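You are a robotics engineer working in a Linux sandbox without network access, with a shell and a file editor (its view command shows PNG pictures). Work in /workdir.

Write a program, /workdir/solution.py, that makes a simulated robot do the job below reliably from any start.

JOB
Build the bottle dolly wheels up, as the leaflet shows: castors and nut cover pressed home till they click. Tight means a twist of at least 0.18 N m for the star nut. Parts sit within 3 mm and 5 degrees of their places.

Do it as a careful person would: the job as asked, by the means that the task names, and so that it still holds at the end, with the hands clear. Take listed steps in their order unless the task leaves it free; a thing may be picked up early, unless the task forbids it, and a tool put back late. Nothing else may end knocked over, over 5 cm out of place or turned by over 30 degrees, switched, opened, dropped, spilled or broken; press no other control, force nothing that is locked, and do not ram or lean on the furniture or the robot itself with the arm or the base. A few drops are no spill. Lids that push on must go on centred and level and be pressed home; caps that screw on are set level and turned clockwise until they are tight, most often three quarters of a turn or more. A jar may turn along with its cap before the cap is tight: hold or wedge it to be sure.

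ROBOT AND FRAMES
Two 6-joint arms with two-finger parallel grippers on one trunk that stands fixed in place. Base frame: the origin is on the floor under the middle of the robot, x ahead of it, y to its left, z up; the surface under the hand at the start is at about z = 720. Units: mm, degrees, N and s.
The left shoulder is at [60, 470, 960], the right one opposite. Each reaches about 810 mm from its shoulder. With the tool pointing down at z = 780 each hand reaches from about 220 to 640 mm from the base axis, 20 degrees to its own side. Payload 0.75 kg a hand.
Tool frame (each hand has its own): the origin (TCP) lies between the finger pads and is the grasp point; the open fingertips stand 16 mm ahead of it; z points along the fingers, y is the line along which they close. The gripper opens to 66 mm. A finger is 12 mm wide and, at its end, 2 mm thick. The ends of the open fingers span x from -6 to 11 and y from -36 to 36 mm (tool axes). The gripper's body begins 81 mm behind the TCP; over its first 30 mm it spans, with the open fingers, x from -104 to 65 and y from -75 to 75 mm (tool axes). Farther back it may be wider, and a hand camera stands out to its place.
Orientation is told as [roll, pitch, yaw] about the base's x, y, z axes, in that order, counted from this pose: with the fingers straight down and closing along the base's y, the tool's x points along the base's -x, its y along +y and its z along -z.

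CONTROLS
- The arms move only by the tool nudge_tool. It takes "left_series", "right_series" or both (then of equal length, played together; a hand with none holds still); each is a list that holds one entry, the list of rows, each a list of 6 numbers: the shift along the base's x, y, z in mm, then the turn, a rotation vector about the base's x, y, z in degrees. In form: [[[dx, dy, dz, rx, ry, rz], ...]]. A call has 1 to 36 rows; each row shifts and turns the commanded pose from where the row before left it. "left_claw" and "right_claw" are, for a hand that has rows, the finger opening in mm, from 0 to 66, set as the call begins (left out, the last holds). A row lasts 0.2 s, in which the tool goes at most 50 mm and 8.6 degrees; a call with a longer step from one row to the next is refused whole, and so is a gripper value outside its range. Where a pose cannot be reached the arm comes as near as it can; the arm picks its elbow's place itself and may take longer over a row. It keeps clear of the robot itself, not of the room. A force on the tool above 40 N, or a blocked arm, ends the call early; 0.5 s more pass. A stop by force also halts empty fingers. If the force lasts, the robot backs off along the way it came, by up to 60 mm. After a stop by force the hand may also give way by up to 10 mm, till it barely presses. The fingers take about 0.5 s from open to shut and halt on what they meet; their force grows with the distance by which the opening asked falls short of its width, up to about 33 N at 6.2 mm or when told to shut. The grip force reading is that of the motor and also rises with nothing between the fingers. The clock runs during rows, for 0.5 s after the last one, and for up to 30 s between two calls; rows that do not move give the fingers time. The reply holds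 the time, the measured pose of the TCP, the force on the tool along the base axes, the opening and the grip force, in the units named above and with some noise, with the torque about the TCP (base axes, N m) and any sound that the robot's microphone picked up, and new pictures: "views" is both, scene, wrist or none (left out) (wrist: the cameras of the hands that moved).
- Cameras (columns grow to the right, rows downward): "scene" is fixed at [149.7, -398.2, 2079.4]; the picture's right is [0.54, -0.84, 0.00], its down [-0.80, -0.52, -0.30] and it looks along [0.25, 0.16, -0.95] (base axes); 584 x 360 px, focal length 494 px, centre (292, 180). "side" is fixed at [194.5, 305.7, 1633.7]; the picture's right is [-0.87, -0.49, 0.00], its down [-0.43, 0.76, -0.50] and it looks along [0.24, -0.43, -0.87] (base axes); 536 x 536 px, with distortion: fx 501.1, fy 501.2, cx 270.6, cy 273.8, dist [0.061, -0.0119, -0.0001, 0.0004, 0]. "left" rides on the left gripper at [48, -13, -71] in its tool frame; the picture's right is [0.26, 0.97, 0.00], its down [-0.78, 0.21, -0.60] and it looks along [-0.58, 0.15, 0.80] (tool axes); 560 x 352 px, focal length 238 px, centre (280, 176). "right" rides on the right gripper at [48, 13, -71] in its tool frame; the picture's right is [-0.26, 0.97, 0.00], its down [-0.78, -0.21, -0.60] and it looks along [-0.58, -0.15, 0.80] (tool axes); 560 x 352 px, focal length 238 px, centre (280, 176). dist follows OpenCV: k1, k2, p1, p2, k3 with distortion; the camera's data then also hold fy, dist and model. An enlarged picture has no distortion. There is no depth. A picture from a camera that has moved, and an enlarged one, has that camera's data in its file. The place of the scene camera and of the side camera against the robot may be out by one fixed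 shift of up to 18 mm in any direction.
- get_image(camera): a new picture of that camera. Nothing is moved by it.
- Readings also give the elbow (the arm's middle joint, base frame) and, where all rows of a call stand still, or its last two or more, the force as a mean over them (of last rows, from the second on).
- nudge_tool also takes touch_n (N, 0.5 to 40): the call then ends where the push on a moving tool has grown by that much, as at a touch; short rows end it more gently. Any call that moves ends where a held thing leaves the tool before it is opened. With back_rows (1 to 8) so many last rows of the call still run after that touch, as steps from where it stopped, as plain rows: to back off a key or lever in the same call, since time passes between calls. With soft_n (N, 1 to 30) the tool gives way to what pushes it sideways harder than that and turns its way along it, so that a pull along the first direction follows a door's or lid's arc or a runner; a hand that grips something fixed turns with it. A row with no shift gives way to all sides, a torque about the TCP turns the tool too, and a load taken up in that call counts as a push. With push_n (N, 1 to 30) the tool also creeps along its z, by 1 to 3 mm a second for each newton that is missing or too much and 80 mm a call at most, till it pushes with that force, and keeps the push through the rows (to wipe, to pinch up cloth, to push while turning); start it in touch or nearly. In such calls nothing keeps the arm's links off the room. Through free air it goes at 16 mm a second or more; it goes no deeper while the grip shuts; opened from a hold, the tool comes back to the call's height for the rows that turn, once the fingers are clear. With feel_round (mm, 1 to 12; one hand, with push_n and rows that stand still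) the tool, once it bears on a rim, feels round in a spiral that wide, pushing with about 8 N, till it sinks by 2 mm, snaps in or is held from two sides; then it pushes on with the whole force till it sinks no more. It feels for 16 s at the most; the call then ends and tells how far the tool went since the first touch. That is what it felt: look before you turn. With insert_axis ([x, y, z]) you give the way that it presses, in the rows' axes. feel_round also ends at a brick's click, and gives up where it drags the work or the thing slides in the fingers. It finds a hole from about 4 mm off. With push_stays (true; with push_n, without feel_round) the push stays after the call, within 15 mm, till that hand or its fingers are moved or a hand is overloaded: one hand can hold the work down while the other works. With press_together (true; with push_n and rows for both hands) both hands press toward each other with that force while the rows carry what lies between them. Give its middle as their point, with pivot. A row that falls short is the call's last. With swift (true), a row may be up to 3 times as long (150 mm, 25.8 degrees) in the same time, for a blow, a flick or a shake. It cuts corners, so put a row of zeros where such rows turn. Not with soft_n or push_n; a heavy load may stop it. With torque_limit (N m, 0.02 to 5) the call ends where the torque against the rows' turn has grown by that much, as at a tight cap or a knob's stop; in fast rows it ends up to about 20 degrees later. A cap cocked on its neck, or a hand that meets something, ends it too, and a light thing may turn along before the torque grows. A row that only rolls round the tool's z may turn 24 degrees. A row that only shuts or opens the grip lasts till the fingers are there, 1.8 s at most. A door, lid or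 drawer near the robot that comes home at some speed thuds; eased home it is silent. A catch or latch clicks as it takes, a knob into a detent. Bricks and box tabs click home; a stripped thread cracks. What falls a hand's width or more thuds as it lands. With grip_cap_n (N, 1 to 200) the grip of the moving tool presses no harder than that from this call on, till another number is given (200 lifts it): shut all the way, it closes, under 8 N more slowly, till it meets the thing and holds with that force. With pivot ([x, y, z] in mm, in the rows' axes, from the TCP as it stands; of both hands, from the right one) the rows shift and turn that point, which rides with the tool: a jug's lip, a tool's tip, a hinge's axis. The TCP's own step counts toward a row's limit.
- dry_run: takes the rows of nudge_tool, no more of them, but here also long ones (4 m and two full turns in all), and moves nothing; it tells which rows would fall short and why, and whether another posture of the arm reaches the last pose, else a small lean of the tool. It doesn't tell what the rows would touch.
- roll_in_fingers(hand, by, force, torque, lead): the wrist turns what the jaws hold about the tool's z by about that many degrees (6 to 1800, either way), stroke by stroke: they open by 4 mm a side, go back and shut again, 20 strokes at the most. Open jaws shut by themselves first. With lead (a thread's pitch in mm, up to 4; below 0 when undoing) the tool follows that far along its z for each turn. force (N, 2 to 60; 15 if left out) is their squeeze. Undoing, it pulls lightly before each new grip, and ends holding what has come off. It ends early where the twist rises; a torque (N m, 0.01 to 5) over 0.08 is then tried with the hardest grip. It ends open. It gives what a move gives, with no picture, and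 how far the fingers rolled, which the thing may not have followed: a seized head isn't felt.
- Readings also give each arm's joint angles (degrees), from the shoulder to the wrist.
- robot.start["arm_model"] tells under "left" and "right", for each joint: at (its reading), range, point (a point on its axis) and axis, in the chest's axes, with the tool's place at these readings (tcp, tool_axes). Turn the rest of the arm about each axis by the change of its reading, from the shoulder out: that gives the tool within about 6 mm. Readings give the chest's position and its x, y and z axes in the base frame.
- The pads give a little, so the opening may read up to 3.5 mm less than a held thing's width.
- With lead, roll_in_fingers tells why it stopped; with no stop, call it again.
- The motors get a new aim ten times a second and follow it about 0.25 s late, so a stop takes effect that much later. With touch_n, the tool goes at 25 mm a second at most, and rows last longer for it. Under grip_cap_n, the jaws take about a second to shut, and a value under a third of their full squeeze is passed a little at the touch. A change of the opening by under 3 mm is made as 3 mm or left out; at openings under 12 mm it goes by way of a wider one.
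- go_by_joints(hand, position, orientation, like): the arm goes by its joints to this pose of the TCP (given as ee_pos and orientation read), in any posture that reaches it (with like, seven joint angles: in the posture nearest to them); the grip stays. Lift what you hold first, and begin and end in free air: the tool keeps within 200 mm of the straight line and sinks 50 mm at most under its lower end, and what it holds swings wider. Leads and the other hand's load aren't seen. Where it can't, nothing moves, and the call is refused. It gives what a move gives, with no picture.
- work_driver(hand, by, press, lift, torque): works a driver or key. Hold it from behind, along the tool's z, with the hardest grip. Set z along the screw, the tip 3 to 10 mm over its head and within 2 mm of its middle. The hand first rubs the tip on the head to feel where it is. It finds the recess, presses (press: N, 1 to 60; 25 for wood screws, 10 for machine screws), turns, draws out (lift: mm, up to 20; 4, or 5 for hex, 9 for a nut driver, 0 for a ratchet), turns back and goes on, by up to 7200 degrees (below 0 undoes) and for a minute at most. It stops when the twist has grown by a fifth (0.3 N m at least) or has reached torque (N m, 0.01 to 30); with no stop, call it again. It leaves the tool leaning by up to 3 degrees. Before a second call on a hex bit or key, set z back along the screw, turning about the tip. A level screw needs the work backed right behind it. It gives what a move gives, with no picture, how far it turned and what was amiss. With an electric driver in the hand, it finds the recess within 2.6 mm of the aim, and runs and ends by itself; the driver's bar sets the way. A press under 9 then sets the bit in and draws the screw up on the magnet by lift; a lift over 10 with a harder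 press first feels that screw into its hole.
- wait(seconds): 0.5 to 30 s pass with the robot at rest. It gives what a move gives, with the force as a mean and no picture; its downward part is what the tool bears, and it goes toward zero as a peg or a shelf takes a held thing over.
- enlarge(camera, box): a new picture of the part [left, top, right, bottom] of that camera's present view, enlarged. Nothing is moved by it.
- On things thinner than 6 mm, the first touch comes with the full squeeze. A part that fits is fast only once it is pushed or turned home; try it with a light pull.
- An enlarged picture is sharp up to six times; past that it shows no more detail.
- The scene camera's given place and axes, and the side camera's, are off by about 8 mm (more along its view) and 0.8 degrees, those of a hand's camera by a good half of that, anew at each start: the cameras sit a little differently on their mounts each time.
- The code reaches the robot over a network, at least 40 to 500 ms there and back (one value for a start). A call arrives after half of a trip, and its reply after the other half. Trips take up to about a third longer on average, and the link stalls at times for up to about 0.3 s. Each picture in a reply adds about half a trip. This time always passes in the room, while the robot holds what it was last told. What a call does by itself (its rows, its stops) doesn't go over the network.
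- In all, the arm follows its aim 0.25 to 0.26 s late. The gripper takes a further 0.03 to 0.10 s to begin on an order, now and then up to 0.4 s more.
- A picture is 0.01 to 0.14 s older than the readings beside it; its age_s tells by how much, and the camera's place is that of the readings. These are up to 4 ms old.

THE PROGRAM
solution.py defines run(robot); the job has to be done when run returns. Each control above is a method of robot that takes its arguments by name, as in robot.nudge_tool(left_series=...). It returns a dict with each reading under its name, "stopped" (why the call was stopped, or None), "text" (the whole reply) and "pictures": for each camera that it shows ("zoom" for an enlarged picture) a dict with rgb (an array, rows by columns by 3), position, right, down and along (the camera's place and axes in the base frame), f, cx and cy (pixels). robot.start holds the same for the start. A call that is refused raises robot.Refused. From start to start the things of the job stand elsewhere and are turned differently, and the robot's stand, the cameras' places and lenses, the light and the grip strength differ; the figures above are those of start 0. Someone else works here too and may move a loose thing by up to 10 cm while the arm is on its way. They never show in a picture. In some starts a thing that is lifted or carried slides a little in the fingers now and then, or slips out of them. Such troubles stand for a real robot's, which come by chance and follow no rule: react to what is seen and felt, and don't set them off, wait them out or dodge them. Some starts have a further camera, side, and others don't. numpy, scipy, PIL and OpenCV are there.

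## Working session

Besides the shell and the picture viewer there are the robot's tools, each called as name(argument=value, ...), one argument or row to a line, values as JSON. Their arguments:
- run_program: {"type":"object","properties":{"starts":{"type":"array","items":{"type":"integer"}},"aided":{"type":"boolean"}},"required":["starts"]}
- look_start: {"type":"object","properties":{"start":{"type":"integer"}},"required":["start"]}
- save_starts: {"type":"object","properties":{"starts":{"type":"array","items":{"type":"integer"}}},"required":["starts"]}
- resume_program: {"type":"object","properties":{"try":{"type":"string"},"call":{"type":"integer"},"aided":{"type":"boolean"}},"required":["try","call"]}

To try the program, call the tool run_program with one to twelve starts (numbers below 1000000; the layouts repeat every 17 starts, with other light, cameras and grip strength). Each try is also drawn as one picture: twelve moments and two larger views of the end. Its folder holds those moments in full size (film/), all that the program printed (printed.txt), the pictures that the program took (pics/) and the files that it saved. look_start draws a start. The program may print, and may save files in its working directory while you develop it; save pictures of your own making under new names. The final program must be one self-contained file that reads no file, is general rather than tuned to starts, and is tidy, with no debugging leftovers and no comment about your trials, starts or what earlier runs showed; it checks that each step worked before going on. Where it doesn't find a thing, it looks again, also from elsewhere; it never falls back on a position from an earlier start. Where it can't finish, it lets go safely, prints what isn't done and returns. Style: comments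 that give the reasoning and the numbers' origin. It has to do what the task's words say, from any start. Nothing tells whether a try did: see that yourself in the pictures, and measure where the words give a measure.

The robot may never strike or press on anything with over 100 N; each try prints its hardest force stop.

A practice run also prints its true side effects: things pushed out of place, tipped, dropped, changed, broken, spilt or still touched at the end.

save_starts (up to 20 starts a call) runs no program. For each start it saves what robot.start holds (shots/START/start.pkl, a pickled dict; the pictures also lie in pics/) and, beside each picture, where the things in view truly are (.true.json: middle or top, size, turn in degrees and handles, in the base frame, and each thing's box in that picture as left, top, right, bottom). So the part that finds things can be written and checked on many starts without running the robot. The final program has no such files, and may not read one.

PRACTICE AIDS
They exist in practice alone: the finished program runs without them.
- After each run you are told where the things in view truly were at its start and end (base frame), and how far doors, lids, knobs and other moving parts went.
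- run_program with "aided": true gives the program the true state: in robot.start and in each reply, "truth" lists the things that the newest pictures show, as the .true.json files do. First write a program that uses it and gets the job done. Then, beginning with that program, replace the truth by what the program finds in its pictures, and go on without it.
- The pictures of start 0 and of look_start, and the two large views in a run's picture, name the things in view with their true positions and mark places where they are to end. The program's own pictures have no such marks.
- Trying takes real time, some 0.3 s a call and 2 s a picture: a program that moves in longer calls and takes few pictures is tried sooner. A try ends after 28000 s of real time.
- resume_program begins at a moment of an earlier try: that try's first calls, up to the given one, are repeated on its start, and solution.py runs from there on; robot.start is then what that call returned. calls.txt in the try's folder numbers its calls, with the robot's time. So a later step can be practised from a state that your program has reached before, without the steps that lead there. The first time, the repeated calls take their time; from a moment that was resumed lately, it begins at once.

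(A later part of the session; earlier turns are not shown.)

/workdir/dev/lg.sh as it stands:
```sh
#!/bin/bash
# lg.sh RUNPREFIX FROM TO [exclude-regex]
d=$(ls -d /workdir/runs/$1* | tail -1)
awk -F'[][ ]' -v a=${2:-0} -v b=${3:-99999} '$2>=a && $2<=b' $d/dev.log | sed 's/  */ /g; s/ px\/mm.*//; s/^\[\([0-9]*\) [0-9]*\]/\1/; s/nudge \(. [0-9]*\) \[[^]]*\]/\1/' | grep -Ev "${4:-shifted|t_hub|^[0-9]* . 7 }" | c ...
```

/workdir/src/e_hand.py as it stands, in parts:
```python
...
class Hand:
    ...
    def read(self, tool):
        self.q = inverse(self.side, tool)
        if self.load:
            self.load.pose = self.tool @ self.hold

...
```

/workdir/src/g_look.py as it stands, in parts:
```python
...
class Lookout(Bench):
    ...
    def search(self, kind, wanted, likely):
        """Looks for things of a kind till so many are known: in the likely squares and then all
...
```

View /workdir/view/a.png

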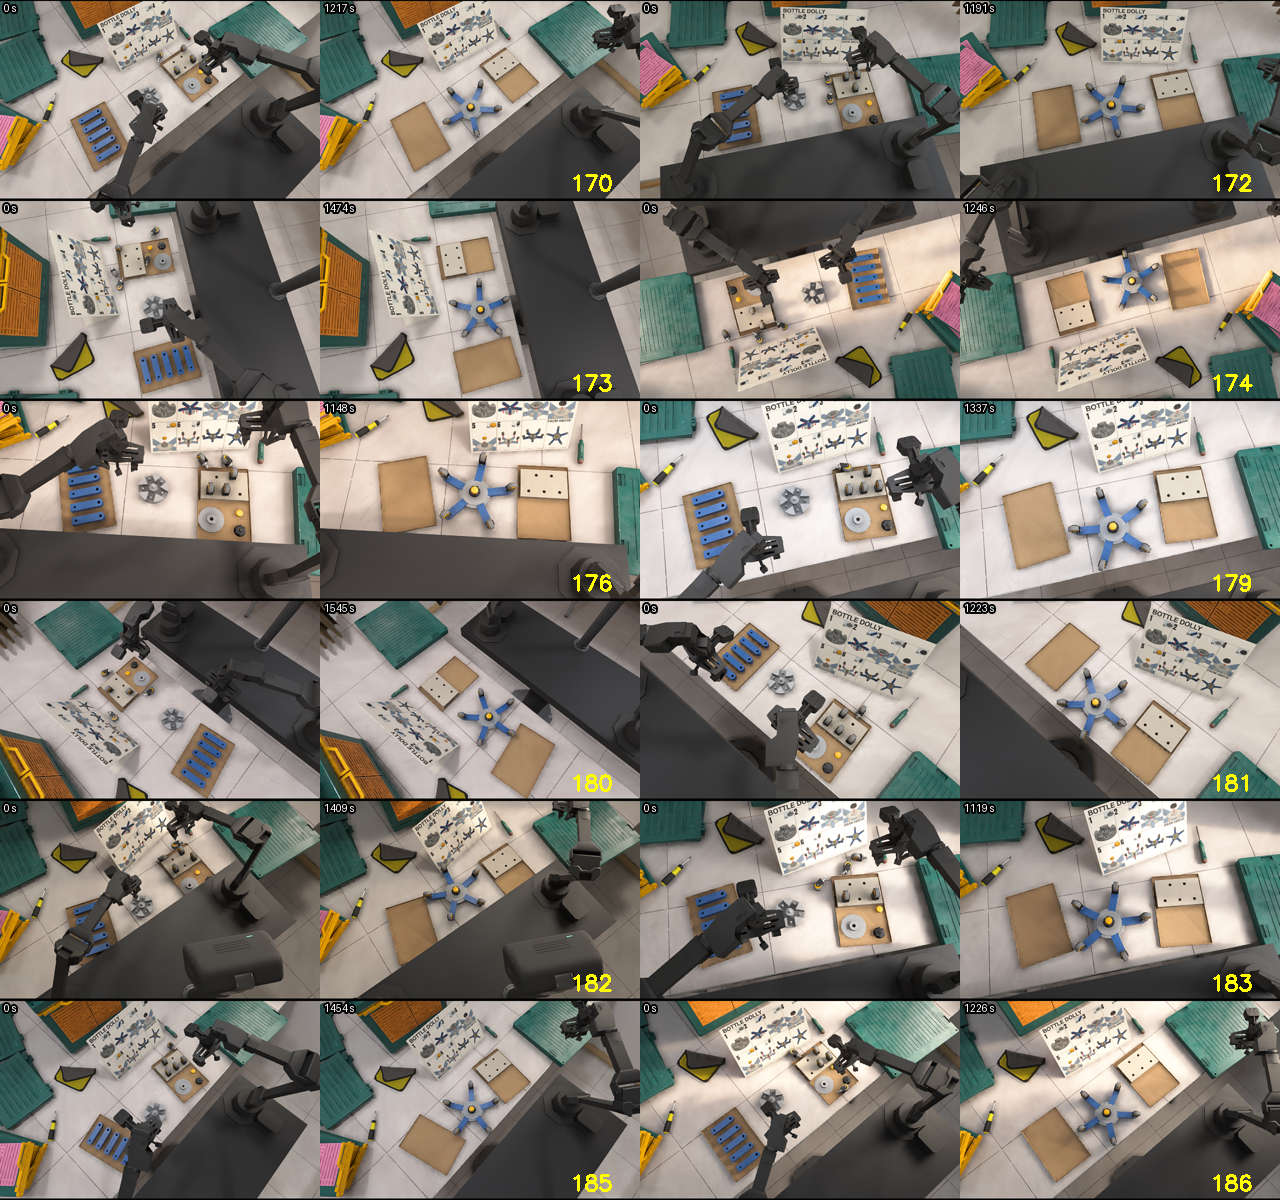

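```bash
cd /workdir; W=150 dev/lg.sh 061_start179 78 96 | grep -v 'TEXT stops\|lined up' | head -30; echo; W=150 dev/lg.sh 061_start179 680 698 | grep -v 'TEXT stops\|lined up' | head -44; echo; W=150 dev/lg.sh 061_start181 291 308 | grep -v 'TEXT stops\|lined up' | head -44
```

```text
78 fit#40 hub e0.72 w0.69 c0.96 s0.85 [ 482.8 -120. 745.5] yaw 41.7 tilt 0.5
79 r 8 -> [491.4, -114.1, 791.9] F [-1.6, -1.3, 1.7] M [-0.05, 0.02, 0.05] w 40.0 
80 r 8 -> [489.3, -110.2, 793.2] F [0.6, -0.8, 1.9] M [-0.09, 0.03, 0.01] w 40.0 
81 r 5 -> [488.4, -111.1, 765.8] F [0.0, -0.3, 1.9] M [-0.06, 0.05, 0.01] w 40.0 
82 r 1 {'right_claw': 0.0} -> [488.5, -110.7, 765.3] F [2.6, 1.6, 4.9] M [-0.17, 0.15, 0.0] w 12.6 
83 TEXT stopped in row 8 (right hand): the held thing left the tool; the commanded pose is now the measured one
83 r 8 -> [486.2, -112.5, 799.8] F [0.5, 0.3, -2.9] M [0.02, -0.06, 0.01] w 0.0 stopped in row 8 (right hand): the held thing left the tool; the comma
84 r 1 {'right_claw': 28.6} -> [485.6, -112.9, 799.8] F [-3.8, -1.7, -0.2] M [0.07, -0.04, 0.0] w 29.0 
84 SETBACK lost track of the hub
84 > find_again hub
84 > search hub
85 r 21 -> [264.0, -634.4, 1073.2] F [3.2, -2.6, 1.2] M [-0.05, -0.05, -0.05] w 29.0 
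87 fit#41 hub e0.60 w0.57 c0.97 s1.00 [ 477.5 -124.8 745.1] yaw 41.7 tilt 0.0
87 > move right
87 > grasp right
88 r 21 {'right_claw': 66.0} -> [496.8, -130.3, 858.2] F [-6.8, -4.4, 1.2] M [-0.04, 0.04, 0.1] w 65.9 
89 fit#42 hub e0.69 w0.68 c0.96 s0.95 [ 477.2 -125.1 745. ] yaw 41.6 tilt 0.3
91 r 5 {'right_claw': 40.0} -> [486.0, -115.8, 826.2] F [-1.1, -0.8, 1.3] M [0.06, -0.03, -0.11] w 40.0 
92 fit#43 hub e0.72 w0.68 c0.94 s0.85 [ 477.3 -124.4 745.3] yaw 41.7 tilt 0.4
93 r 8 -> [489.0, -115.7, 799.0] F [0.1, -0.1, 1.2] M [-0.04, 0.06, 0.02] w 40.0 
94 r 8 -> [483.6, -116.8, 792.4] F [0.9, 0.0, 1.8] M [-0.06, 0.02, 0.0] w 40.0 
95 r 5 -> [483.2, -116.8, 766.9] F [-0.5, 0.1, 2.0] M [-0.05, 0.05, 0.02] w 40.0 
96 r 1 {'right_claw': 0.0} -> [483.2, -116.7, 765.8] F [3.1, 2.5, 6.1] M [-0.11, 0.01, 0.01] w 12.6 

680 fit#312 tray e0.76 w0.68 c0.99 s0.21 [ 480.3 -372. 732.4] yaw -5.0 tilt 0.0
681 r 9 {'right_claw': 28.0} -> [634.8, -287.9, 806.8] F [5.2, 2.3, -1.9] M [0.04, -0.03, 0.06] w 27.8 
682 fit#313 castor e0.68 w0.58 c0.96 s0.73 [ 637.7 -324. 749.2] yaw 177.3 tilt 90.4
683 r 8 -> [645.9, -288.5, 780.3] F [-6.5, -2.7, 1.4] M [0.0, 0.08, 0.0] w 27.8 
684 r 8 -> [646.8, -288.3, 781.8] F [-7.1, -1.8, 1.1] M [-0.03, 0.06, 0.01] w 27.8 
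685 r 4 -> [651.8, -286.2, 760.4] F [-7.1, -2.3, 2.0] M [-0.03, 0.07, 0.0] w 27.8 
686 r 1 {'right_claw': 0.0} -> [652.3, -286.1, 760.8] F [-7.6, -2.3, 1.3] M [-0.07, 0.05, -0.01] w 9.6 
687 TEXT stopped in row 8 (right hand): the held thing left the tool; the commanded pose is now the measured one
687 r 8 -> [651.2, -286.7, 793.0] F [-0.4, 0.4, -0.7] M [-0.03, -0.06, -0.02] w 0.0 stopped in row 8 (right hand): the held thing left the tool; the c
688 r 1 {'right_claw': 25.6} -> [651.2, -286.6, 793.0] F [0.2, 0.2, -0.1] M [0.01, -0.04, 0.01] w 25.9 
688 SETBACK lost track of the castor
688 > find_again castor
688 > search castor
689 r 18 -> [267.3, -635.8, 1076.9] F [2.2, -1.8, 2.1] M [0.0, -0.05, 0.09] w 25.9 
691 fit#314 castor e0.64 w0.62 c0.93 s1.00 [ 675.9 -321.7 743. ] yaw -72.7 tilt 99.1
691 fit#315 castor e0.64 w0.62 c0.93 s1.00 [ 676. -321.8 742.6] yaw -72.6 tilt 99.2
691 fit#316 castor e0.65 w0.62 c0.93 s1.00 [ 676.2 -321.9 742.2] yaw -72.5 tilt 98.9
691 fit#317 castor e0.65 w0.61 c0.94 s1.00 [ 676.4 -322.1 741.7] yaw -72.6 tilt 98.8
691 > grasp right
692 r 18 {'right_claw': 66.0} -> [659.0, -330.9, 832.4] F [-7.9, -2.1, 0.9] M [-0.03, 0.04, 0.08] w 65.9 
693 fit#318 castor e0.66 w0.64 c0.94 s1.00 [ 680.2 -328.8 740.9] yaw -76.6 tilt 95.1
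694 fit#319 tray e0.69 w0.67 c0.94 s0.38 [ 483.1 -369.7 734.1] yaw -4.9 tilt 0.1
695 r 5 {'right_claw': 28.0} -> [672.9, -300.1, 807.4] F [-7.8, -2.6, 1.1] M [0.04, -0.04, -0.07] w 28.0 
696 fit#320 castor e0.66 w0.65 c0.90 s1.00 [ 680.3 -328.9 740.4] yaw -76.9 tilt 94.4
697 r 8 -> [684.7, -299.6, 775.9] F [-8.0, -3.3, 2.3] M [0.01, 0.0, 0.03] w 28.0 
698 r 8 -> [675.3, -296.4, 770.3] F [-8.1, -1.5, 1.2] M [0.02, 0.01, 0.03] w 28.0 

291 fit#173 tray e0.70 w0.69 c1.00 s0.34 [513.3 233.6 728.9] yaw -1.0 tilt 0.0
292 l 10 {'left_claw': 48.0} -> [615.9, 249.7, 791.1] F [6.7, -3.2, -2.4] M [0.08, 0.03, -0.05] w 48.0 
293 fit#174 arm e0.79 w0.72 c0.94 s0.78 [627.3 229.2 737.7] yaw -91.1 tilt 3.6
294 l 8 -> [620.4, 240.7, 766.2] F [-7.9, 3.1, 2.0] M [0.07, 0.06, -0.01] w 48.0 
295 l 8 -> [618.3, 240.0, 767.0] F [-7.7, 2.5, 1.5] M [0.06, 0.08, -0.01] w 48.0 
296 l 5 -> [622.1, 235.2, 743.0] F [-8.8, 4.6, 1.4] M [0.03, 0.06, -0.06] w 48.0 
297 l 2 -> [622.4, 235.1, 741.6] F [-8.5, 3.6, 2.5] M [0.01, -0.02, -0.08] w 48.0 
298 l 1 {'left_claw': 0.0} -> [623.6, 234.4, 741.8] F [-4.4, 2.0, 2.0] M [0.06, 0.01, -0.04] w 29.5 
299 TEXT stopped in row 8 (left hand): the held thing left the tool; the commanded pose is now the measured one
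299 l 8 -> [623.1, 234.9, 779.4] F [2.2, -1.1, -0.1] M [0.01, 0.06, -0.01] w 0.0 stopped in row 8 (left hand): the held thing left the tool; the comma
300 l 1 {'left_claw': 45.5} -> [623.2, 234.6, 779.5] F [2.5, -1.4, -0.3] M [0.05, 0.05, -0.01] w 45.6 
300 SETBACK lost track of the arm
300 > find_again arm
300 > search arm
301 l 19 -> [267.1, 636.4, 1075.7] F [2.1, 1.3, 2.5] M [0.03, -0.07, -0.07] w 45.6 
303 fit#175 arm e0.68 w0.45 c0.93 s0.76 [637.6 238.6 735. ] yaw -88.3 tilt 2.6
303 > grasp left
304 l 19 {'left_claw': 66.0} -> [604.0, 263.9, 837.0] F [-7.4, 2.0, 1.2] M [0.08, 0.04, -0.08] w 65.5 
305 fit#176 arm e0.83 w0.77 c0.99 s0.70 [634.2 232.2 736.7] yaw -88.1 tilt 3.2
306 fit#177 tray e0.68 w0.62 c1.00 s0.27 [513.8 235.7 725.8] yaw -1.1 tilt 0.0
306 SETBACK the left hand finds no grip on the arm
306 > bring_nearer left
306 > move left
306 > grasp left
307 l 3 {'left_claw': 66.0} -> [608.8, 258.3, 838.5] F [6.3, -1.5, -2.0] M [0.03, 0.09, -0.06] w 65.5 
308 fit#178 arm e0.74 w0.71 c0.99 s0.89 [634.2 231.7 737.4] yaw -88.2 tilt 4.0
```

```bash
cd /workdir; cat > dev/nutq.py <<'EOF'
import sys,glob,re
for d in sorted(glob.glob('/workdir/runs/%s_*'%sys.argv[1])):
    L=open(d+'/dev.log').read().split('\n')
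    e=[i for i,l in enumerate(L) if 'STEP add star nut' in l]
    if not e: print(d[-3:],'no nut'); continue
    g=max(i for i in range(e[0]) if '> let_go' in L[i])
    ms=[float(re.search(r'M \[.*?, .*?, (.*?)\]',l).group(1)) for l in L[g-40:g] if ' M [' in l]
    print(d[-3:],ms[-7:])
EOF
python3 dev/nutq.py 061
```

```text
170 [0.11, 0.14, 0.3, 0.49, 0.37, 0.25, 0.63]
172 [0.11, 0.07, 0.05, 0.12, 0.08, 0.2, 0.52]
173 [0.05, 0.1, 0.13, 0.14, 0.27, 0.45, 0.41]
174 [0.12, 0.08, 0.12, 0.12, 0.28, 0.47, 0.51]
176 [0.06, 0.13, 0.13, 0.09, 0.13, 0.39, 0.51]
179 [0.08, 0.07, 0.09, 0.08, 0.24, 0.41, 0.41]
180 [0.12, 0.09, 0.14, 0.1, 0.27, 0.43, 0.53]
181 [0.14, 0.14, 0.14, 0.1, 0.31, 0.45, 0.61]
182 [0.06, 0.03, 0.04, 0.07, 0.34, 0.41, 0.72]
183 [0.08, 0.12, 0.08, 0.14, 0.16, 0.31, 0.55]
185 [0.07, 0.12, 0.12, 0.12, 0.26, 0.17, 0.48]
186 [0.13, 0.12, 0.09, 0.07, 0.06, 0.12, 0.47]
```

run_program(
  starts=[171,175,177,178,184,187,190,191,196,197,199,203],
)

```text
start 171: the program ran to its end; ended at 1101 s after 741 calls; force stops 0; side effects: none; picture: runs/062_start171/film.png
truly, at the start (base frame, mm): dolly hub middle [400.0, -39.0, 745.0], turned 170.0 degrees; dolly arm middle [264.0, 284.0, 736.0], turned -105.0 degrees; dolly arm middle [318.0, 270.0, 736.0], turned -105.0 degrees; dolly arm middle [372.0, 255.0, 736.0], turned -105.0 degrees; dolly arm middle [426.0, 240.0, 736.0], turned -105.0 degrees; dolly arm middle [480.0, 226.0, 736.0], turned -105.0 degrees; clamp plate middle [254.0, -341.0, 731.0], turned -93.0 degrees; star nut middle [248.0, -438.0, 734.0], turned -86.0 degrees; nut cover middle [318.0, -434.0, 729.0], turned -86.0 degrees; castor middle [524.0, -253.0, 736.0], turned 48.0 degrees; castor middle [392.0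, -369.0, 755.0], turned 4.0 degrees; castor middle [396.0, -431.0, 755.0], turned 4.0 degrees; castor middle [343.0, -324.0, 738.0], turned -170.0 degrees; castor middle [464.0, -395.0, 755.0], turned 4.0 degrees; second castor wheel middle [399.0, -368.0, 778.0], turned to -0.0 degrees (shut 0.0, open 360.0); third castor wheel middle [403.0, -430.0, 778.0], turned to -0.0 degrees (shut 0.0, open 360.0)
truly, at the end (base frame, mm): dolly hub middle [367.0, -26.0, 745.0], turned -91.0 degrees; dolly arm middle [297.0, 28.0, 733.0], turned 142.0 degrees; dolly arm middle [396.0, 57.0, 733.0], turned 71.0 degrees; dolly arm middle [456.0, -27.0, 733.0], turned 0.0 degrees; dolly arm middle [394.0, -111.0, 733.0], turned -72.0 degrees; dolly arm middle [295.0, -78.0, 733.0], turned -144.0 degrees; clamp plate middle [367.0, -26.0, 754.0], turned -88.0 degrees; star nut middle [367.0, -26.0, 772.0], turned 71.0 degrees; nut cover middle [367.0, -26.0, 783.0], turned -63.0 degrees; castor middle [508.0, -26.0, 759.0], turned 0.0 degrees; castor middle [253.0, -109.0, 759.0], turned -143.0 degrees; castor middle [413.0, 106.0, 759.0], turned 70.0 degrees; castor middle [256.0, 59.0, 759.0], turned 145.0 degrees; castor middle [410.0, -161.0, 759.0], turned -71.0 degrees; cabinet top panel middle [284.0, -865.0, 740.0], turned -94.0 degrees; loose right pink cabinet door middle [642.0, 677.0, 855.0], turned 132.0 degrees
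truly, parts that move: second castor wheel turns from 0 (shut) to 360 (open) degrees: -0 at the start, -0.3 to -0 on the way, -0.3 at the end; third castor wheel turns from 0 (shut) to 360 (open) degrees: -0 at the start, -0 to -0 on the way, 0 at the end; first castor wheel turns from 0 (shut) to 360 (open) degrees: 2.8 at the start, -6.5 to 2.8 on the way, -6.5 at the end; fourth castor wheel turns from 0 (shut) to 360 (open) degrees: 0 at the start, -3.1 to 1.2 on the way, -3.1 at the end; fifth castor wheel turns from 0 (shut) to 360 (open) degrees: -0 at the start, -0 to 0.2 on the way, 0.2 at the end
The dolly is built.

start 175: the program ran to its end; ended at 1118 s after 742 calls; force stops 1, the hardest at 48 N; side effects: none; picture: runs/062_start175/film.png
truly, at the start (base frame, mm): dolly hub middle [462.0, -37.0, 745.0], turned 20.0 degrees; dolly arm middle [341.0, 169.0, 736.0], turned -73.0 degrees; dolly arm middle [394.0, 185.0, 736.0], turned -73.0 degrees; dolly arm middle [448.0, 201.0, 736.0], turned -73.0 degrees; dolly arm middle [502.0, 217.0, 736.0], turned -73.0 degrees; dolly arm middle [555.0, 233.0, 736.0], turned -73.0 degrees; clamp plate middle [324.0, -252.0, 731.0], turned -98.0 degrees; star nut middle [258.0, -338.0, 734.0], turned 78.0 degrees; nut cover middle [345.0, -356.0, 729.0], turned -98.0 degrees; castor middle [439.0, -246.0, 755.0], turned -8.0 degrees; castor middle [584.0, -279.0, 734.0], turned -85.0 degrees; castor middle [421.0, -369.0, 755.0], turned -8.0 degrees; castor middle [504.0, -286.0, 755.0], turned -8.0 degrees; castor middle [523.0, -350.0, 755.0], turned 145.0 degrees; first castor wheel middle [446.0, -247.0, 778.0], turned to -0.0 degrees (shut 0.0, open 360.0); dolly arm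 tray middle [448.0, 203.0, 726.0], turned -73.0 degrees
truly, at the end (base frame, mm): dolly hub middle [431.0, -44.0, 745.0], turned -162.0 degrees; dolly arm middle [359.0, 8.0, 733.0], turned 144.0 degrees; dolly arm middle [360.0, -97.0, 733.0], turned -144.0 degrees; dolly arm middle [457.0, 41.0, 733.0], turned 74.0 degrees; dolly arm middle [519.0, -43.0, 733.0], turned 1.0 degrees; dolly arm middle [460.0, -128.0, 733.0], turned -71.0 degrees; clamp plate middle [431.0, -44.0, 754.0], turned -24.0 degrees; star nut middle [431.0, -44.0, 772.0], turned -34.0 degrees; nut cover middle [431.0, -44.0, 783.0], turned -78.0 degrees; castor middle [477.0, -177.0, 759.0], turned -70.0 degrees; castor middle [471.0, 91.0, 759.0], turned 73.0 degrees; castor middle [571.0, -42.0, 759.0], turned 2.0 degrees; castor middle [318.0, -127.0, 759.0], turned -145.0 degrees; castor middle [317.0, 39.0, 759.0], turned 143.0 degrees; cabinet top panel middle [334.0, -865.0, 740.0], turned -94.0 degrees
truly, parts that move: first castor wheel turns from 0 (shut) to 360 (open) degrees: -0 at the start, -0 to -0 on the way, 0 at the end; third castor wheel turns from 0 (shut) to 360 (open) degrees: 0 at the start, 0 to 0 on the way, 0 at the end; fourth castor wheel turns from 0 (shut) to 360 (open) degrees: 0 at the start, 0 to 0.5 on the way, 0.5 at the end; fifth castor wheel turns from 0 (shut) to 360 (open) degrees: 30.6 at the start, 30.6 to 31 on the way, 30.8 at the end; second castor wheel turns from 0 (shut) to 360 (open) degrees: 5.9 at the start, 4.4 to 5.9 on the way, 4.4 at the end
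The dolly is built.

start 177: the program ran to its end; ended at 1343 s after 704 calls; force stops 0; side effects: none; picture: runs/062_start177/film.png
truly, at the start (base frame, mm): dolly hub middle [511.0, -76.0, 745.0], turned -126.0 degrees; dolly arm middle [368.0, 194.0, 736.0], turned -80.0 degrees; dolly arm middle [423.0, 204.0, 736.0], turned -80.0 degrees; dolly arm middle [479.0, 213.0, 736.0], turned -80.0 degrees; dolly arm middle [534.0, 222.0, 736.0], turned -80.0 degrees; dolly arm middle [589.0, 232.0, 736.0], turned -80.0 degrees; clamp plate middle [367.0, -290.0, 731.0], turned -87.0 degrees; star nut middle [336.0, -392.0, 734.0], turned -87.0 degrees; nut cover middle [406.0, -388.0, 729.0], turned -87.0 degrees; castor middle [478.0, -263.0, 755.0], turned 3.0 degrees; castor middle [481.0, -325.0, 755.0], turned 3.0 degrees; castor middle [491.0, -511.0, 734.0], turned 79.0 degrees; castor middle [550.0, -291.0, 755.0], turned 3.0 degrees; castor middle [553.0, -353.0, 755.0], turned 3.0 degrees; first castor wheel middle [486.0, -263.0, 778.0], turned to 0.0 degrees (shut 0.0, open 360.0); second castor wheel middle [489.0, -325.0, 778.0], turned to -0.0 degrees (shut 0.0, open 360.0)
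truly, at the end (base frame, mm): dolly hub middle [428.0, -54.0, 745.0], turned 88.0 degrees; dolly arm middle [502.0, -4.0, 733.0], turned 35.0 degrees; dolly arm middle [404.0, 31.0, 733.0], turned 106.0 degrees; dolly arm middle [499.0, -109.0, 733.0], turned -37.0 degrees; dolly arm middle [398.0, -137.0, 733.0], turned -111.0 degrees; dolly arm middle [340.0, -50.0, 733.0], turned 177.0 degrees; clamp plate middle [429.0, -54.0, 754.0], turned -84.0 degrees; star nut middle [428.0, -54.0, 772.0], turned 28.0 degrees; nut cover middle [428.0, -54.0, 783.0], turned -132.0 degrees; castor middle [288.0, -48.0, 759.0], turned 176.0 degrees; castor middle [379.0, -186.0, 759.0], turned -110.0 degrees; castor middle [545.0, 25.0, 759.0], turned 33.0 degrees; castor middle [540.0, -140.0, 759.0], turned -37.0 degrees; castor middle [390.0, 81.0, 759.0], turned 104.0 degrees; cabinet top panel middle [384.0, -865.0, 740.0], turned -94.0 degrees
truly, parts that move: first castor wheel turns from 0 (shut) to 360 (open) degrees: 0 at the start, 0 to 0.1 on the way, 0.1 at the end; second castor wheel turns from 0 (shut) to 360 (open) degrees: -0 at the start, -3.5 to -0 on the way, -3.5 at the end; third castor wheel turns from 0 (shut) to 360 (open) degrees: 0 at the start, -0.5 to 0 on the way, -0.4 at the end; fourth castor wheel turns from 0 (shut) to 360 (open) degrees: 0 at the start, 0 to 0 on the way, 0 at the end; fifth castor wheel turns from 0 (shut) to 360 (open) degrees: 0 at the start, -0.2 to 0 on the way, -0.2 at the end
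The dolly is built.

start 178: the program ran to its end; ended at 1090 s after 714 calls; force stops 0; side effects: none; picture: runs/062_start178/film.png
truly, at the start (base frame, mm): dolly hub middle [383.0, -90.0, 745.0], turned 98.0 degrees; dolly arm middle [333.0, 319.0, 736.0], turned -108.0 degrees; dolly arm middle [386.0, 302.0, 736.0], turned -108.0 degrees; dolly arm middle [439.0, 285.0, 736.0], turned -108.0 degrees; dolly arm middle [493.0, 268.0, 736.0], turned -108.0 degrees; dolly arm middle [546.0, 251.0, 736.0], turned -108.0 degrees; clamp plate middle [332.0, -311.0, 731.0], turned -91.0 degrees; star nut middle [296.0, -411.0, 734.0], turned -91.0 degrees; nut cover middle [394.0, -424.0, 729.0], turned 103.0 degrees; castor middle [445.0, -290.0, 755.0], turned -1.0 degrees; castor middle [445.0, -352.0, 755.0], turned -1.0 degrees; castor middle [444.0, -414.0, 755.0], turned -1.0 degrees; castor middle [544.0, -273.0, 755.0], turned -176.0 degrees; castor middle [514.0, -384.0, 755.0], turned -1.0 degrees; first castor wheel middle [453.0, -290.0, 778.0], turned to 0.0 degrees (shut 0.0, open 360.0); second castor wheel middle [452.0, -352.0, 778.0], turned to 0.0 degrees (shut 0.0, open 360.0)
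truly, at the end (base frame, mm): dolly hub middle [382.0, -9.0, 745.0], turned 164.0 degrees; dolly arm middle [452.0, 46.0, 733.0], turned 38.0 degrees; dolly arm middle [352.0, 74.0, 733.0], turned 109.0 degrees; dolly arm middle [294.0, -13.0, 733.0], turned -177.0 degrees; dolly arm middle [357.0, -94.0, 733.0], turned -106.0 degrees; dolly arm middle [454.0, -60.0, 733.0], turned -36.0 degrees; clamp plate middle [382.0, -9.0, 754.0], turned -160.0 degrees; star nut middle [382.0, -9.0, 772.0], turned -65.0 degrees; nut cover middle [382.0, -9.0, 783.0], turned 38.0 degrees; castor middle [335.0, 123.0, 759.0], turned 109.0 degrees; castor middle [342.0, -144.0, 759.0], turned -105.0 degrees; castor middle [493.0, 78.0, 759.0], turned 37.0 degrees; castor middle [242.0, -16.0, 759.0], turned -175.0 degrees; castor middle [497.0, -90.0, 759.0], turned -35.0 degrees; cabinet top panel middle [334.0, -865.0, 740.0], turned -94.0 degrees
truly, parts that move: first castor wheel turns from 0 (shut) to 360 (open) degrees: 0 at the start, 0 to 0 on the way, 0 at the end; second castor wheel turns from 0 (shut) to 360 (open) degrees: 0 at the start, 0 to 0 on the way, 0 at the end; third castor wheel turns from 0 (shut) to 360 (open) degrees: 0 at the start, 0 to 0 on the way, -0 at the end; fourth castor wheel turns from 0 (shut) to 360 (open) degrees: 0.3 at the start, 0.2 to 0.3 on the way, 0.2 at the end; right pink door pivot pin slides from 0 (shut) to 8 (open) mm: -0 at the start, -0 to -0 on the way, -0 at the end; right pink door handle screw turns from 0 (shut) to 720 (open) degrees: 0 at the start, 0 to 0 on the way, 0 at the end; fifth castor wheel turns from 0 (shut) to 360 (open) degrees: -0 at the start, -0.2 to -0 on the way, -0.2 at the end
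The dolly is built.

start 184: the program ran to its end; ended at 1334 s after 758 calls; force stops 0; side effects: none; picture: runs/062_start184/film.png
truly, at the start (base frame, mm): dolly hub middle [434.0, 57.0, 745.0], turned 112.0 degrees; dolly arm middle [340.0, 331.0, 736.0], turned -95.0 degrees; dolly arm middle [395.0, 326.0, 736.0], turned -95.0 degrees; dolly arm middle [451.0, 321.0, 736.0], turned -95.0 degrees; dolly arm middle [507.0, 316.0, 736.0], turned -95.0 degrees; dolly arm middle [563.0, 311.0, 736.0], turned -95.0 degrees; clamp plate middle [379.0, -236.0, 731.0], turned -91.0 degrees; star nut middle [343.0, -335.0, 734.0], turned -91.0 degrees; nut cover middle [430.0, -352.0, 729.0], turned 141.0 degrees; castor middle [492.0, -216.0, 755.0], turned -1.0 degrees; castor middle [491.0, -278.0, 755.0], turned -1.0 degrees; castor middle [490.0, -340.0, 755.0], turned -1.0 degrees; castor middle [562.0, -248.0, 755.0], turned -1.0 degrees; castor middle [561.0, -310.0, 755.0], turned -1.0 degrees; first castor wheel middle [500.0, -216.0, 778.0], turned to 0.0 degrees (shut 0.0, open 360.0); dolly arm tray middle [451.0, 322.0, 726.0], turned -95.0 degrees
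truly, at the end (base frame, mm): dolly hub middle [405.0, -18.0, 745.0], turned -135.0 degrees; dolly arm middle [468.0, -81.0, 733.0], turned -45.0 degrees; dolly arm middle [484.0, 24.0, 733.0], turned 29.0 degrees; dolly arm middle [366.0, -98.0, 733.0], turned -116.0 degrees; dolly arm middle [318.0, -4.0, 733.0], turned 171.0 degrees; dolly arm middle [391.0, 69.0, 733.0], turned 99.0 degrees; clamp plate middle [405.0, -18.0, 754.0], turned -141.0 degrees; star nut middle [405.0, -18.0, 772.0], turned -147.0 degrees; nut cover middle [405.0, -18.0, 783.0], turned 89.0 degrees; castor middle [266.0, 4.0, 759.0], turned 171.0 degrees; castor middle [529.0, 49.0, 759.0], turned 27.0 degrees; castor middle [382.0, 120.0, 759.0], turned 99.0 degrees; castor middle [505.0, -117.0, 759.0], turned -43.0 degrees; castor middle [344.0, -145.0, 759.0], turned -115.0 degrees; cabinet top panel middle [384.0, -815.0, 740.0], turned -94.0 degrees
truly, parts that move: first castor wheel turns from 0 (shut) to 360 (open) degrees: 0 at the start, 0 to 0 on the way, 0 at the end; second castor wheel turns from 0 (shut) to 360 (open) degrees: 0 at the start, 0 to 0 on the way, -0 at the end; fourth castor wheel turns from 0 (shut) to 360 (open) degrees: 0 at the start, 0 to 0 on the way, -0 at the end; third castor wheel turns from 0 (shut) to 360 (open) degrees: 0 at the start, 0 to 0 on the way, 0 at the end; fifth castor wheel turns from 0 (shut) to 360 (open) degrees: -0 at the start, -0 to -0 on the way, -0 at the end
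The dolly is built.

start 187: the program ran to its end; ended at 1626 s after 873 calls; force stops 0; side effects: none; picture: runs/062_start187/film.png
truly, at the start (base frame, mm): dolly hub middle [528.0, -112.0, 745.0], turned -108.0 degrees; dolly arm middle [408.0, 231.0, 736.0], turned -97.0 degrees; dolly arm middle [464.0, 225.0, 736.0], turned -97.0 degrees; dolly arm middle [520.0, 218.0, 736.0], turned -97.0 degrees; dolly arm middle [575.0, 212.0, 736.0], turned -97.0 degrees; dolly arm middle [631.0, 205.0, 736.0], turned -97.0 degrees; clamp plate middle [430.0, -355.0, 731.0], turned -90.0 degrees; star nut middle [395.0, -455.0, 734.0], turned -90.0 degrees; nut cover middle [465.0, -455.0, 729.0], turned -90.0 degrees; castor middle [543.0, -333.0, 755.0], turned 0.0 degrees; castor middle [530.0, -545.0, 734.0], turned -107.0 degrees; castor middle [543.0, -457.0, 755.0], turned 0.0 degrees; castor middle [693.0, -314.0, 734.0], turned -131.0 degrees; castor middle [640.0, -463.0, 755.0], turned 155.0 degrees; first castor wheel middle [550.0, -333.0, 778.0], turned to -0.0 degrees (shut 0.0, open 360.0); third castor wheel middle [550.0, -457.0, 778.0], turned to 0.0 degrees (shut 0.0, open 360.0)
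truly, at the end (base frame, mm): dolly hub middle [463.0, -77.0, 745.0], turned -69.0 degrees; dolly arm middle [545.0, -43.0, 733.0], turned 23.0 degrees; dolly arm middle [377.0, -53.0, 733.0], turned 164.0 degrees; dolly arm middle [457.0, 12.0, 733.0], turned 95.0 degrees; dolly arm middle [519.0, -145.0, 733.0], turned -51.0 degrees; dolly arm middle [416.0, -152.0, 733.0], turned -122.0 degrees; clamp plate middle [463.0, -76.0, 754.0], turned 115.0 degrees; star nut middle [463.0, -77.0, 772.0], turned -168.0 degrees; nut cover middle [463.0, -77.0, 783.0], turned 73.0 degrees; castor middle [389.0, -196.0, 759.0], turned -119.0 degrees; castor middle [327.0, -39.0, 759.0], turned 163.0 degrees; castor middle [593.0, -23.0, 759.0], turned 26.0 degrees; castor middle [453.0, 64.0, 759.0], turned 93.0 degrees; castor middle [552.0, -186.0, 759.0], turned -50.0 degrees
truly, parts that move: first castor wheel turns from 0 (shut) to 360 (open) degrees: -0 at the start, -27 to -0 on the way, -26.8 at the end; third castor wheel turns from 0 (shut) to 360 (open) degrees: 0 at the start, 0 to 0.1 on the way, 0.1 at the end; second castor wheel turns from 0 (shut) to 360 (open) degrees: 0 at the start, -1.4 to 0 on the way, -1.4 at the end; fourth castor wheel turns from 0 (shut) to 360 (open) degrees: -18.9 at the start, -22.4 to -18.9 on the way, -22.3 at the end; fifth castor wheel turns from 0 (shut) to 360 (open) degrees: -0.1 at the start, -0.1 to -0.1 on the way, -0.1 at the end
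The dolly is built.

start 190: the program ran to its end; ended at 1848 s after 920 calls; force stops 0; side effects: none; picture: runs/062_start190/film.png
truly, at the start (base frame, mm): dolly hub middle [405.0, -58.0, 745.0], turned 77.0 degrees; dolly arm middle [285.0, 234.0, 736.0], turned -86.0 degrees; dolly arm middle [341.0, 238.0, 736.0], turned -86.0 degrees; dolly arm middle [397.0, 242.0, 736.0], turned -86.0 degrees; dolly arm middle [452.0, 247.0, 736.0], turned -86.0 degrees; dolly arm middle [508.0, 251.0, 736.0], turned -86.0 degrees; clamp plate middle [309.0, -308.0, 731.0], turned -8.0 degrees; star nut middle [295.0, -405.0, 734.0], turned -90.0 degrees; nut cover middle [365.0, -405.0, 729.0], turned -90.0 degrees; castor middle [394.0, -324.0, 738.0], turned -34.0 degrees; castor middle [593.0, -304.0, 735.0], turned 114.0 degrees; castor middle [328.0, -495.0, 734.0], turned 141.0 degrees; castor middle [563.0, -226.0, 736.0], turned 137.0 degrees; castor middle [541.0, -418.0, 755.0], turned 154.0 degrees; fifth castor wheel middle [537.0, -415.0, 778.0], turned to -0.4 degrees (shut 0.0, open 360.0); first castor wheel middle [387.0, -347.0, 738.0], turned to 0.0 degrees (shut 0.0, open 360.0)
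truly, at the end (base frame, mm): dolly hub middle [375.0, -38.0, 745.0], turned -164.0 degrees; dolly arm middle [404.0, 46.0, 733.0], turned 71.0 degrees; dolly arm middle [463.0, -41.0, 733.0], turned -2.0 degrees; dolly arm middle [305.0, 17.0, 733.0], turned 141.0 degrees; dolly arm middle [400.0, -123.0, 733.0], turned -73.0 degrees; dolly arm middle [302.0, -88.0, 733.0], turned -145.0 degrees; clamp plate middle [374.0, -37.0, 754.0], turned -84.0 degrees; star nut middle [375.0, -38.0, 772.0], turned 16.0 degrees; nut cover middle [375.0, -38.0, 783.0], turned -117.0 degrees; castor middle [265.0, 50.0, 759.0], turned 142.0 degrees; castor middle [415.0, -173.0, 759.0], turned -73.0 degrees; castor middle [515.0, -42.0, 759.0], turned -3.0 degrees; castor middle [421.0, 95.0, 759.0], turned 72.0 degrees; castor middle [259.0, -118.0, 759.0], turned -144.0 degrees; cabinet top panel middle [334.0, -865.0, 740.0], turned -94.0 degrees
truly, parts that move: fifth castor wheel turns from 0 (shut) to 360 (open) degrees: -0.4 at the start, -0.4 to 0.3 on the way, 0.3 at the end; first castor wheel turns from 0 (shut) to 360 (open) degrees: 0 at the start, -3.2 to 2.6 on the way, -2.6 at the end; third castor wheel turns from 0 (shut) to 360 (open) degrees: -4.2 at the start, -4.2 to -4 on the way, -4.2 at the end; fourth castor wheel turns from 0 (shut) to 360 (open) degrees: 3.1 at the start, 2.5 to 3.1 on the way, 2.5 at the end; second castor wheel turns from 0 (shut) to 360 (open) degrees: 23.4 at the start, 23.4 to 58.5 on the way, 53.9 at the end
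The dolly is built.

start 191: the program ran to its end; ended at 1242 s after 729 calls; force stops 0; side effects: none; picture: runs/062_start191/film.png
truly, at the start (base frame, mm): dolly hub middle [422.0, -16.0, 745.0], turned -73.0 degrees; dolly arm middle [308.0, 286.0, 736.0], turned -94.0 degrees; dolly arm middle [364.0, 282.0, 736.0], turned -94.0 degrees; dolly arm middle [420.0, 279.0, 736.0], turned -94.0 degrees; dolly arm middle [476.0, 275.0, 736.0], turned -94.0 degrees; dolly arm middle [532.0, 271.0, 736.0], turned -94.0 degrees; clamp plate middle [306.0, -299.0, 731.0], turned -126.0 degrees; star nut middle [293.0, -427.0, 734.0], turned -177.0 degrees; nut cover middle [350.0, -409.0, 729.0], turned -89.0 degrees; castor middle [538.0, -228.0, 742.0], turned 120.0 degrees; castor middle [426.0, -347.0, 755.0], turned 1.0 degrees; castor middle [528.0, -513.0, 735.0], turned -163.0 degrees; castor middle [525.0, -315.0, 753.0], turned -180.0 degrees; castor middle [563.0, -360.0, 736.0], turned -52.0 degrees; second castor wheel middle [433.0, -347.0, 778.0], turned to -0.0 degrees (shut 0.0, open 360.0); fourth castor wheel middle [513.0, -317.0, 773.0], turned to -0.0 degrees (shut 0.0, open 360.0)
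truly, at the end (base frame, mm): dolly hub middle [368.0, -4.0, 745.0], turned 117.0 degrees; dolly arm middle [409.0, 75.0, 733.0], turned 63.0 degrees; dolly arm middle [306.0, 59.0, 733.0], turned 134.0 degrees; dolly arm middle [290.0, -45.0, 733.0], turned -152.0 degrees; dolly arm middle [382.0, -91.0, 733.0], turned -81.0 degrees; dolly arm middle [456.0, -17.0, 733.0], turned -8.0 degrees; clamp plate middle [368.0, -4.0, 754.0], turned -119.0 degrees; star nut middle [368.0, -4.0, 772.0], turned -73.0 degrees; nut cover middle [368.0, -4.0, 783.0], turned -63.0 degrees; castor middle [270.0, 97.0, 759.0], turned 134.0 degrees; castor middle [244.0, -69.0, 759.0], turned -152.0 degrees; castor middle [432.0, 122.0, 759.0], turned 62.0 degrees; castor middle [390.0, -143.0, 759.0], turned -80.0 degrees; castor middle [508.0, -24.0, 759.0], turned -9.0 degrees; cabinet top panel middle [334.0, -865.0, 740.0], turned -94.0 degrees
truly, parts that move: second castor wheel turns from 0 (shut) to 360 (open) degrees: -0 at the start, -0 to -0 on the way, -0 at the end; fourth castor wheel turns from 0 (shut) to 360 (open) degrees: -0 at the start, -0 to -0 on the way, -0 at the end; third castor wheel turns from 0 (shut) to 360 (open) degrees: 2.9 at the start, 2.9 to 3.7 on the way, 3.7 at the end; first castor wheel turns from 0 (shut) to 360 (open) degrees: -6.5 at the start, -11.1 to -6.5 on the way, -9 at the end; fifth castor wheel turns from 0 (shut) to 360 (open) degrees: -28.4 at the start, -28.4 to -28.4 on the way, -28.4 at the end
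The dolly is built.

start 196: the program ran to its end; ended at 1591 s after 997 calls; force stops 0; side effects: none; picture: runs/062_start196/film.png
truly, at the start (base frame, mm): dolly hub middle [562.0, -89.0, 745.0], turned -49.0 degrees; dolly arm middle [428.0, 228.0, 736.0], turned -84.0 degrees; dolly arm middle [484.0, 234.0, 736.0], turned -84.0 degrees; dolly arm middle [540.0, 239.0, 736.0], turned -84.0 degrees; dolly arm middle [595.0, 245.0, 736.0], turned -84.0 degrees; dolly arm middle [651.0, 250.0, 736.0], turned -84.0 degrees; clamp plate middle [430.0, -319.0, 731.0], turned -95.0 degrees; star nut middle [383.0, -429.0, 734.0], turned -16.0 degrees; nut cover middle [457.0, -437.0, 729.0], turned 34.0 degrees; castor middle [544.0, -307.0, 755.0], turned -5.0 degrees; castor middle [539.0, -369.0, 755.0], turned -5.0 degrees; castor middle [534.0, -430.0, 755.0], turned -5.0 degrees; castor middle [660.0, -312.0, 747.0], turned 178.0 degrees; castor middle [606.0, -406.0, 755.0], turned -5.0 degrees; second castor wheel middle [546.0, -369.0, 778.0], turned to 0.0 degrees (shut 0.0, open 360.0); third castor wheel middle [541.0, -431.0, 778.0], turned to 0.0 degrees (shut 0.0, open 360.0)
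truly, at the end (base frame, mm): dolly hub middle [452.0, -62.0, 745.0], turned 123.0 degrees; dolly arm middle [483.0, 21.0, 733.0], turned 70.0 degrees; dolly arm middle [540.0, -67.0, 733.0], turned -3.0 degrees; dolly arm middle [473.0, -148.0, 733.0], turned -76.0 degrees; dolly arm middle [383.0, -6.0, 733.0], turned 141.0 degrees; dolly arm middle [377.0, -110.0, 733.0], turned -148.0 degrees; clamp plate middle [452.0, -62.0, 754.0], turned -18.0 degrees; star nut middle [452.0, -62.0, 772.0], turned 159.0 degrees; nut cover middle [452.0, -62.0, 783.0], turned 98.0 degrees; castor middle [333.0, -138.0, 759.0], turned -149.0 degrees; castor middle [486.0, -198.0, 759.0], turned -75.0 degrees; castor middle [592.0, -70.0, 759.0], turned -2.0 degrees; castor middle [500.0, 70.0, 759.0], turned 67.0 degrees; castor middle [342.0, 27.0, 759.0], turned 140.0 degrees; cabinet top panel middle [434.0, -865.0, 740.0], turned -94.0 degrees
truly, parts that move: second castor wheel turns from 0 (shut) to 360 (open) degrees: 0 at the start, -0.2 to 0 on the way, -0.2 at the end; third castor wheel turns from 0 (shut) to 360 (open) degrees: 0 at the start, 0 to 0 on the way, 0 at the end; first castor wheel turns from 0 (shut) to 360 (open) degrees: -0 at the start, -0.2 to -0 on the way, -0.2 at the end; fourth castor wheel turns from 0 (shut) to 360 (open) degrees: -7 at the start, -7 to 59.8 on the way, 59 at the end; fifth castor wheel turns from 0 (shut) to 360 (open) degrees: -0 at the start, -0 to -0 on the way, -0 at the end
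The dolly is built.

start 197: the program ran to its end; ended at 1430 s after 930 calls; force stops 0; side effects: none; picture: runs/062_start197/film.png
truly, at the start (base frame, mm): dolly hub middle [444.0, -104.0, 745.0], turned 32.0 degrees; dolly arm middle [381.0, 135.0, 736.0], turned -81.0 degrees; dolly arm middle [436.0, 143.0, 736.0], turned -81.0 degrees; dolly arm middle [492.0, 152.0, 736.0], turned -81.0 degrees; dolly arm middle [547.0, 160.0, 736.0], turned -81.0 degrees; dolly arm middle [602.0, 169.0, 736.0], turned -81.0 degrees; clamp plate middle [380.0, -405.0, 731.0], turned -90.0 degrees; star nut middle [345.0, -505.0, 734.0], turned -90.0 degrees; nut cover middle [413.0, -492.0, 729.0], turned 71.0 degrees; castor middle [493.0, -383.0, 755.0], turned 0.0 degrees; castor middle [424.0, -309.0, 734.0], turned -113.0 degrees; castor middle [489.0, -587.0, 734.0], turned 52.0 degrees; castor middle [654.0, -367.0, 734.0], turned 13.0 degrees; castor middle [563.0, -476.0, 755.0], turned 0.0 degrees; first castor wheel middle [500.0, -383.0, 778.0], turned to 0.0 degrees (shut 0.0, open 360.0); dolly arm tray middle [491.0, 153.0, 726.0], turned -81.0 degrees
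truly, at the end (base frame, mm): dolly hub middle [418.0, -128.0, 745.0], turned -136.0 degrees; dolly arm middle [407.0, -40.0, 733.0], turned 97.0 degrees; dolly arm middle [479.0, -192.0, 733.0], turned -46.0 degrees; dolly arm middle [498.0, -90.0, 733.0], turned 25.0 degrees; dolly arm middle [331.0, -111.0, 733.0], turned 168.0 degrees; dolly arm middle [377.0, -206.0, 733.0], turned -117.0 degrees; clamp plate middle [418.0, -128.0, 754.0], turned 51.0 degrees; star nut middle [418.0, -128.0, 772.0], turned -132.0 degrees; nut cover middle [418.0, -128.0, 783.0], turned -105.0 degrees; castor middle [515.0, -230.0, 759.0], turned -48.0 degrees; castor middle [280.0, -100.0, 759.0], turned 167.0 degrees; castor middle [353.0, -252.0, 759.0], turned -116.0 degrees; castor middle [400.0, 12.0, 759.0], turned 96.0 degrees; castor middle [546.0, -68.0, 759.0], turned 27.0 degrees
truly, parts that move: first castor wheel turns from 0 (shut) to 360 (open) degrees: 0 at the start, 0 to 0 on the way, 0 at the end; fifth castor wheel turns from 0 (shut) to 360 (open) degrees: 0 at the start, 0 to 0 on the way, -0 at the end; third castor wheel turns from 0 (shut) to 360 (open) degrees: 0 at the start, -0.4 to 0 on the way, -0.4 at the end; second castor wheel turns from 0 (shut) to 360 (open) degrees: 0 at the start, -0.2 to 0 on the way, -0.2 at the end; fourth castor wheel turns from 0 (shut) to 360 (open) degrees: -30 at the start, -30 to -29.5 on the way, -29.5 at the end
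The dolly is built.

start 199: the program ran to its end; ended at 1374 s after 862 calls; force stops 0; side effects: none; picture: runs/062_start199/film.png
truly, at the start (base frame, mm): dolly hub middle [290.0, -71.0, 745.0], turned -131.0 degrees; dolly arm middle [229.0, 232.0, 736.0], turned -106.0 degrees; dolly arm middle [282.0, 217.0, 736.0], turned -106.0 degrees; dolly arm middle [336.0, 201.0, 736.0], turned -106.0 degrees; dolly arm middle [390.0, 185.0, 736.0], turned -106.0 degrees; dolly arm middle [444.0, 170.0, 736.0], turned -106.0 degrees; clamp plate middle [234.0, -345.0, 731.0], turned -3.0 degrees; star nut middle [195.0, -455.0, 734.0], turned -90.0 degrees; nut cover middle [271.0, -430.0, 729.0], turned -60.0 degrees; castor middle [343.0, -333.0, 755.0], turned 0.0 degrees; castor middle [477.0, -456.0, 737.0], turned 157.0 degrees; castor middle [343.0, -457.0, 755.0], turned 0.0 degrees; castor middle [451.0, -307.0, 745.0], turned -50.0 degrees; castor middle [413.0, -426.0, 755.0], turned 0.0 degrees; first castor wheel middle [350.0, -333.0, 778.0], turned to -0.0 degrees (shut 0.0, open 360.0); fifth castor wheel middle [420.0, -426.0, 778.0], turned to -0.0 degrees (shut 0.0, open 360.0)
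truly, at the end (base frame, mm): dolly hub middle [353.0, -86.0, 745.0], turned 119.0 degrees; dolly arm middle [288.0, -26.0, 733.0], turned 138.0 degrees; dolly arm middle [368.0, -174.0, 733.0], turned -81.0 degrees; dolly arm middle [275.0, -129.0, 733.0], turned -151.0 degrees; dolly arm middle [390.0, -5.0, 733.0], turned 66.0 degrees; dolly arm middle [441.0, -97.0, 733.0], turned -6.0 degrees; clamp plate middle [352.0, -86.0, 754.0], turned 104.0 degrees; star nut middle [353.0, -86.0, 772.0], turned 150.0 degrees; nut cover middle [353.0, -86.0, 783.0], turned 32.0 degrees; castor middle [376.0, -225.0, 759.0], turned -82.0 degrees; castor middle [229.0, -154.0, 759.0], turned -151.0 degrees; castor middle [249.0, 9.0, 759.0], turned 136.0 degrees; castor middle [411.0, 42.0, 759.0], turned 67.0 degrees; castor middle [492.0, -103.0, 759.0], turned -5.0 degrees; loose right pink cabinet door middle [592.0, 627.0, 855.0], turned 132.0 degrees; castor tray middle [302.0, -397.0, 732.0], turned -90.0 degrees
truly, parts that move: first castor wheel turns from 0 (shut) to 360 (open) degrees: -0 at the start, -0.8 to -0 on the way, -0.8 at the end; fifth castor wheel turns from 0 (shut) to 360 (open) degrees: -0 at the start, -0 to -0 on the way, -0 at the end; third castor wheel turns from 0 (shut) to 360 (open) degrees: -0 at the start, -0 to -0 on the way, -0 at the end; fourth castor wheel turns from 0 (shut) to 360 (open) degrees: -5.3 at the start, -5.5 to -4.9 on the way, -5.5 at the end; second castor wheel turns from 0 (shut) to 360 (open) degrees: -12.6 at the start, -15 to -12.6 on the way, -15 at the end
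The dolly is built.

start 203: the program ran to its end; ended at 1350 s after 846 calls; force stops 0; side effects: none; picture: runs/062_start203/film.png
truly, at the start (base frame, mm): dolly hub middle [559.0, -48.0, 745.0], turned 155.0 degrees; dolly arm middle [388.0, 227.0, 736.0], turned -91.0 degrees; dolly arm middle [444.0, 226.0, 736.0], turned -91.0 degrees; dolly arm middle [500.0, 225.0, 736.0], turned -91.0 degrees; dolly arm middle [556.0, 223.0, 736.0], turned -91.0 degrees; dolly arm middle [612.0, 222.0, 736.0], turned -91.0 degrees; clamp plate middle [453.0, -313.0, 731.0], turned 94.0 degrees; star nut middle [395.0, -423.0, 734.0], turned -90.0 degrees; nut cover middle [495.0, -416.0, 729.0], turned 82.0 degrees; castor middle [368.0, -361.0, 739.0], turned -20.0 degrees; castor middle [542.0, -362.0, 755.0], turned 0.0 degrees; castor middle [542.0, -424.0, 755.0], turned 0.0 degrees; castor middle [674.0, -306.0, 740.0], turned -59.0 degrees; castor middle [612.0, -393.0, 755.0], turned 0.0 degrees; first castor wheel middle [367.0, -384.0, 739.0], turned to 1.3 degrees (shut 0.0, open 360.0); second castor wheel middle [549.0, -362.0, 778.0], turned to -0.0 degrees (shut 0.0, open 360.0)
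truly, at the end (base frame, mm): dolly hub middle [461.0, -76.0, 745.0], turned 142.0 degrees; dolly arm middle [407.0, -147.0, 733.0], turned -127.0 degrees; dolly arm middle [546.0, -51.0, 733.0], turned 17.0 degrees; dolly arm middle [464.0, 13.0, 733.0], turned 88.0 degrees; dolly arm middle [511.0, -149.0, 733.0], turned -55.0 degrees; dolly arm middle [378.0, -45.0, 733.0], turned 159.0 degrees; clamp plate middle [461.0, -76.0, 754.0], turned -140.0 degrees; star nut middle [461.0, -76.0, 772.0], turned -157.0 degrees; nut cover middle [461.0, -76.0, 783.0], turned 160.0 degrees; castor middle [329.0, -26.0, 759.0], turned 158.0 degrees; castor middle [541.0, -192.0, 759.0], turned -53.0 degrees; castor middle [596.0, -36.0, 759.0], turned 17.0 degrees; castor middle [465.0, 64.0, 759.0], turned 87.0 degrees; castor middle [376.0, -188.0, 759.0], turned -127.0 degrees; cabinet top panel middle [434.0, -865.0, 740.0], turned -94.0 degrees
truly, parts that move: first castor wheel turns from 0 (shut) to 360 (open) degrees: 1.3 at the start, 1 to 2.9 on the way, 2.9 at the end; second castor wheel turns from 0 (shut) to 360 (open) degrees: -0 at the start, -0 to -0 on the way, 0 at the end; fourth castor wheel turns from 0 (shut) to 360 (open) degrees: -14.8 at the start, -16.2 to -14.8 on the way, -15.7 at the end; third castor wheel turns from 0 (shut) to 360 (open) degrees: 0 at the start, 0 to 0 on the way, 0 at the end; fifth castor wheel turns from 0 (shut) to 360 (open) degrees: 0 at the start, -0.2 to 0 on the way, -0.2 at the end
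The dolly is built.
```

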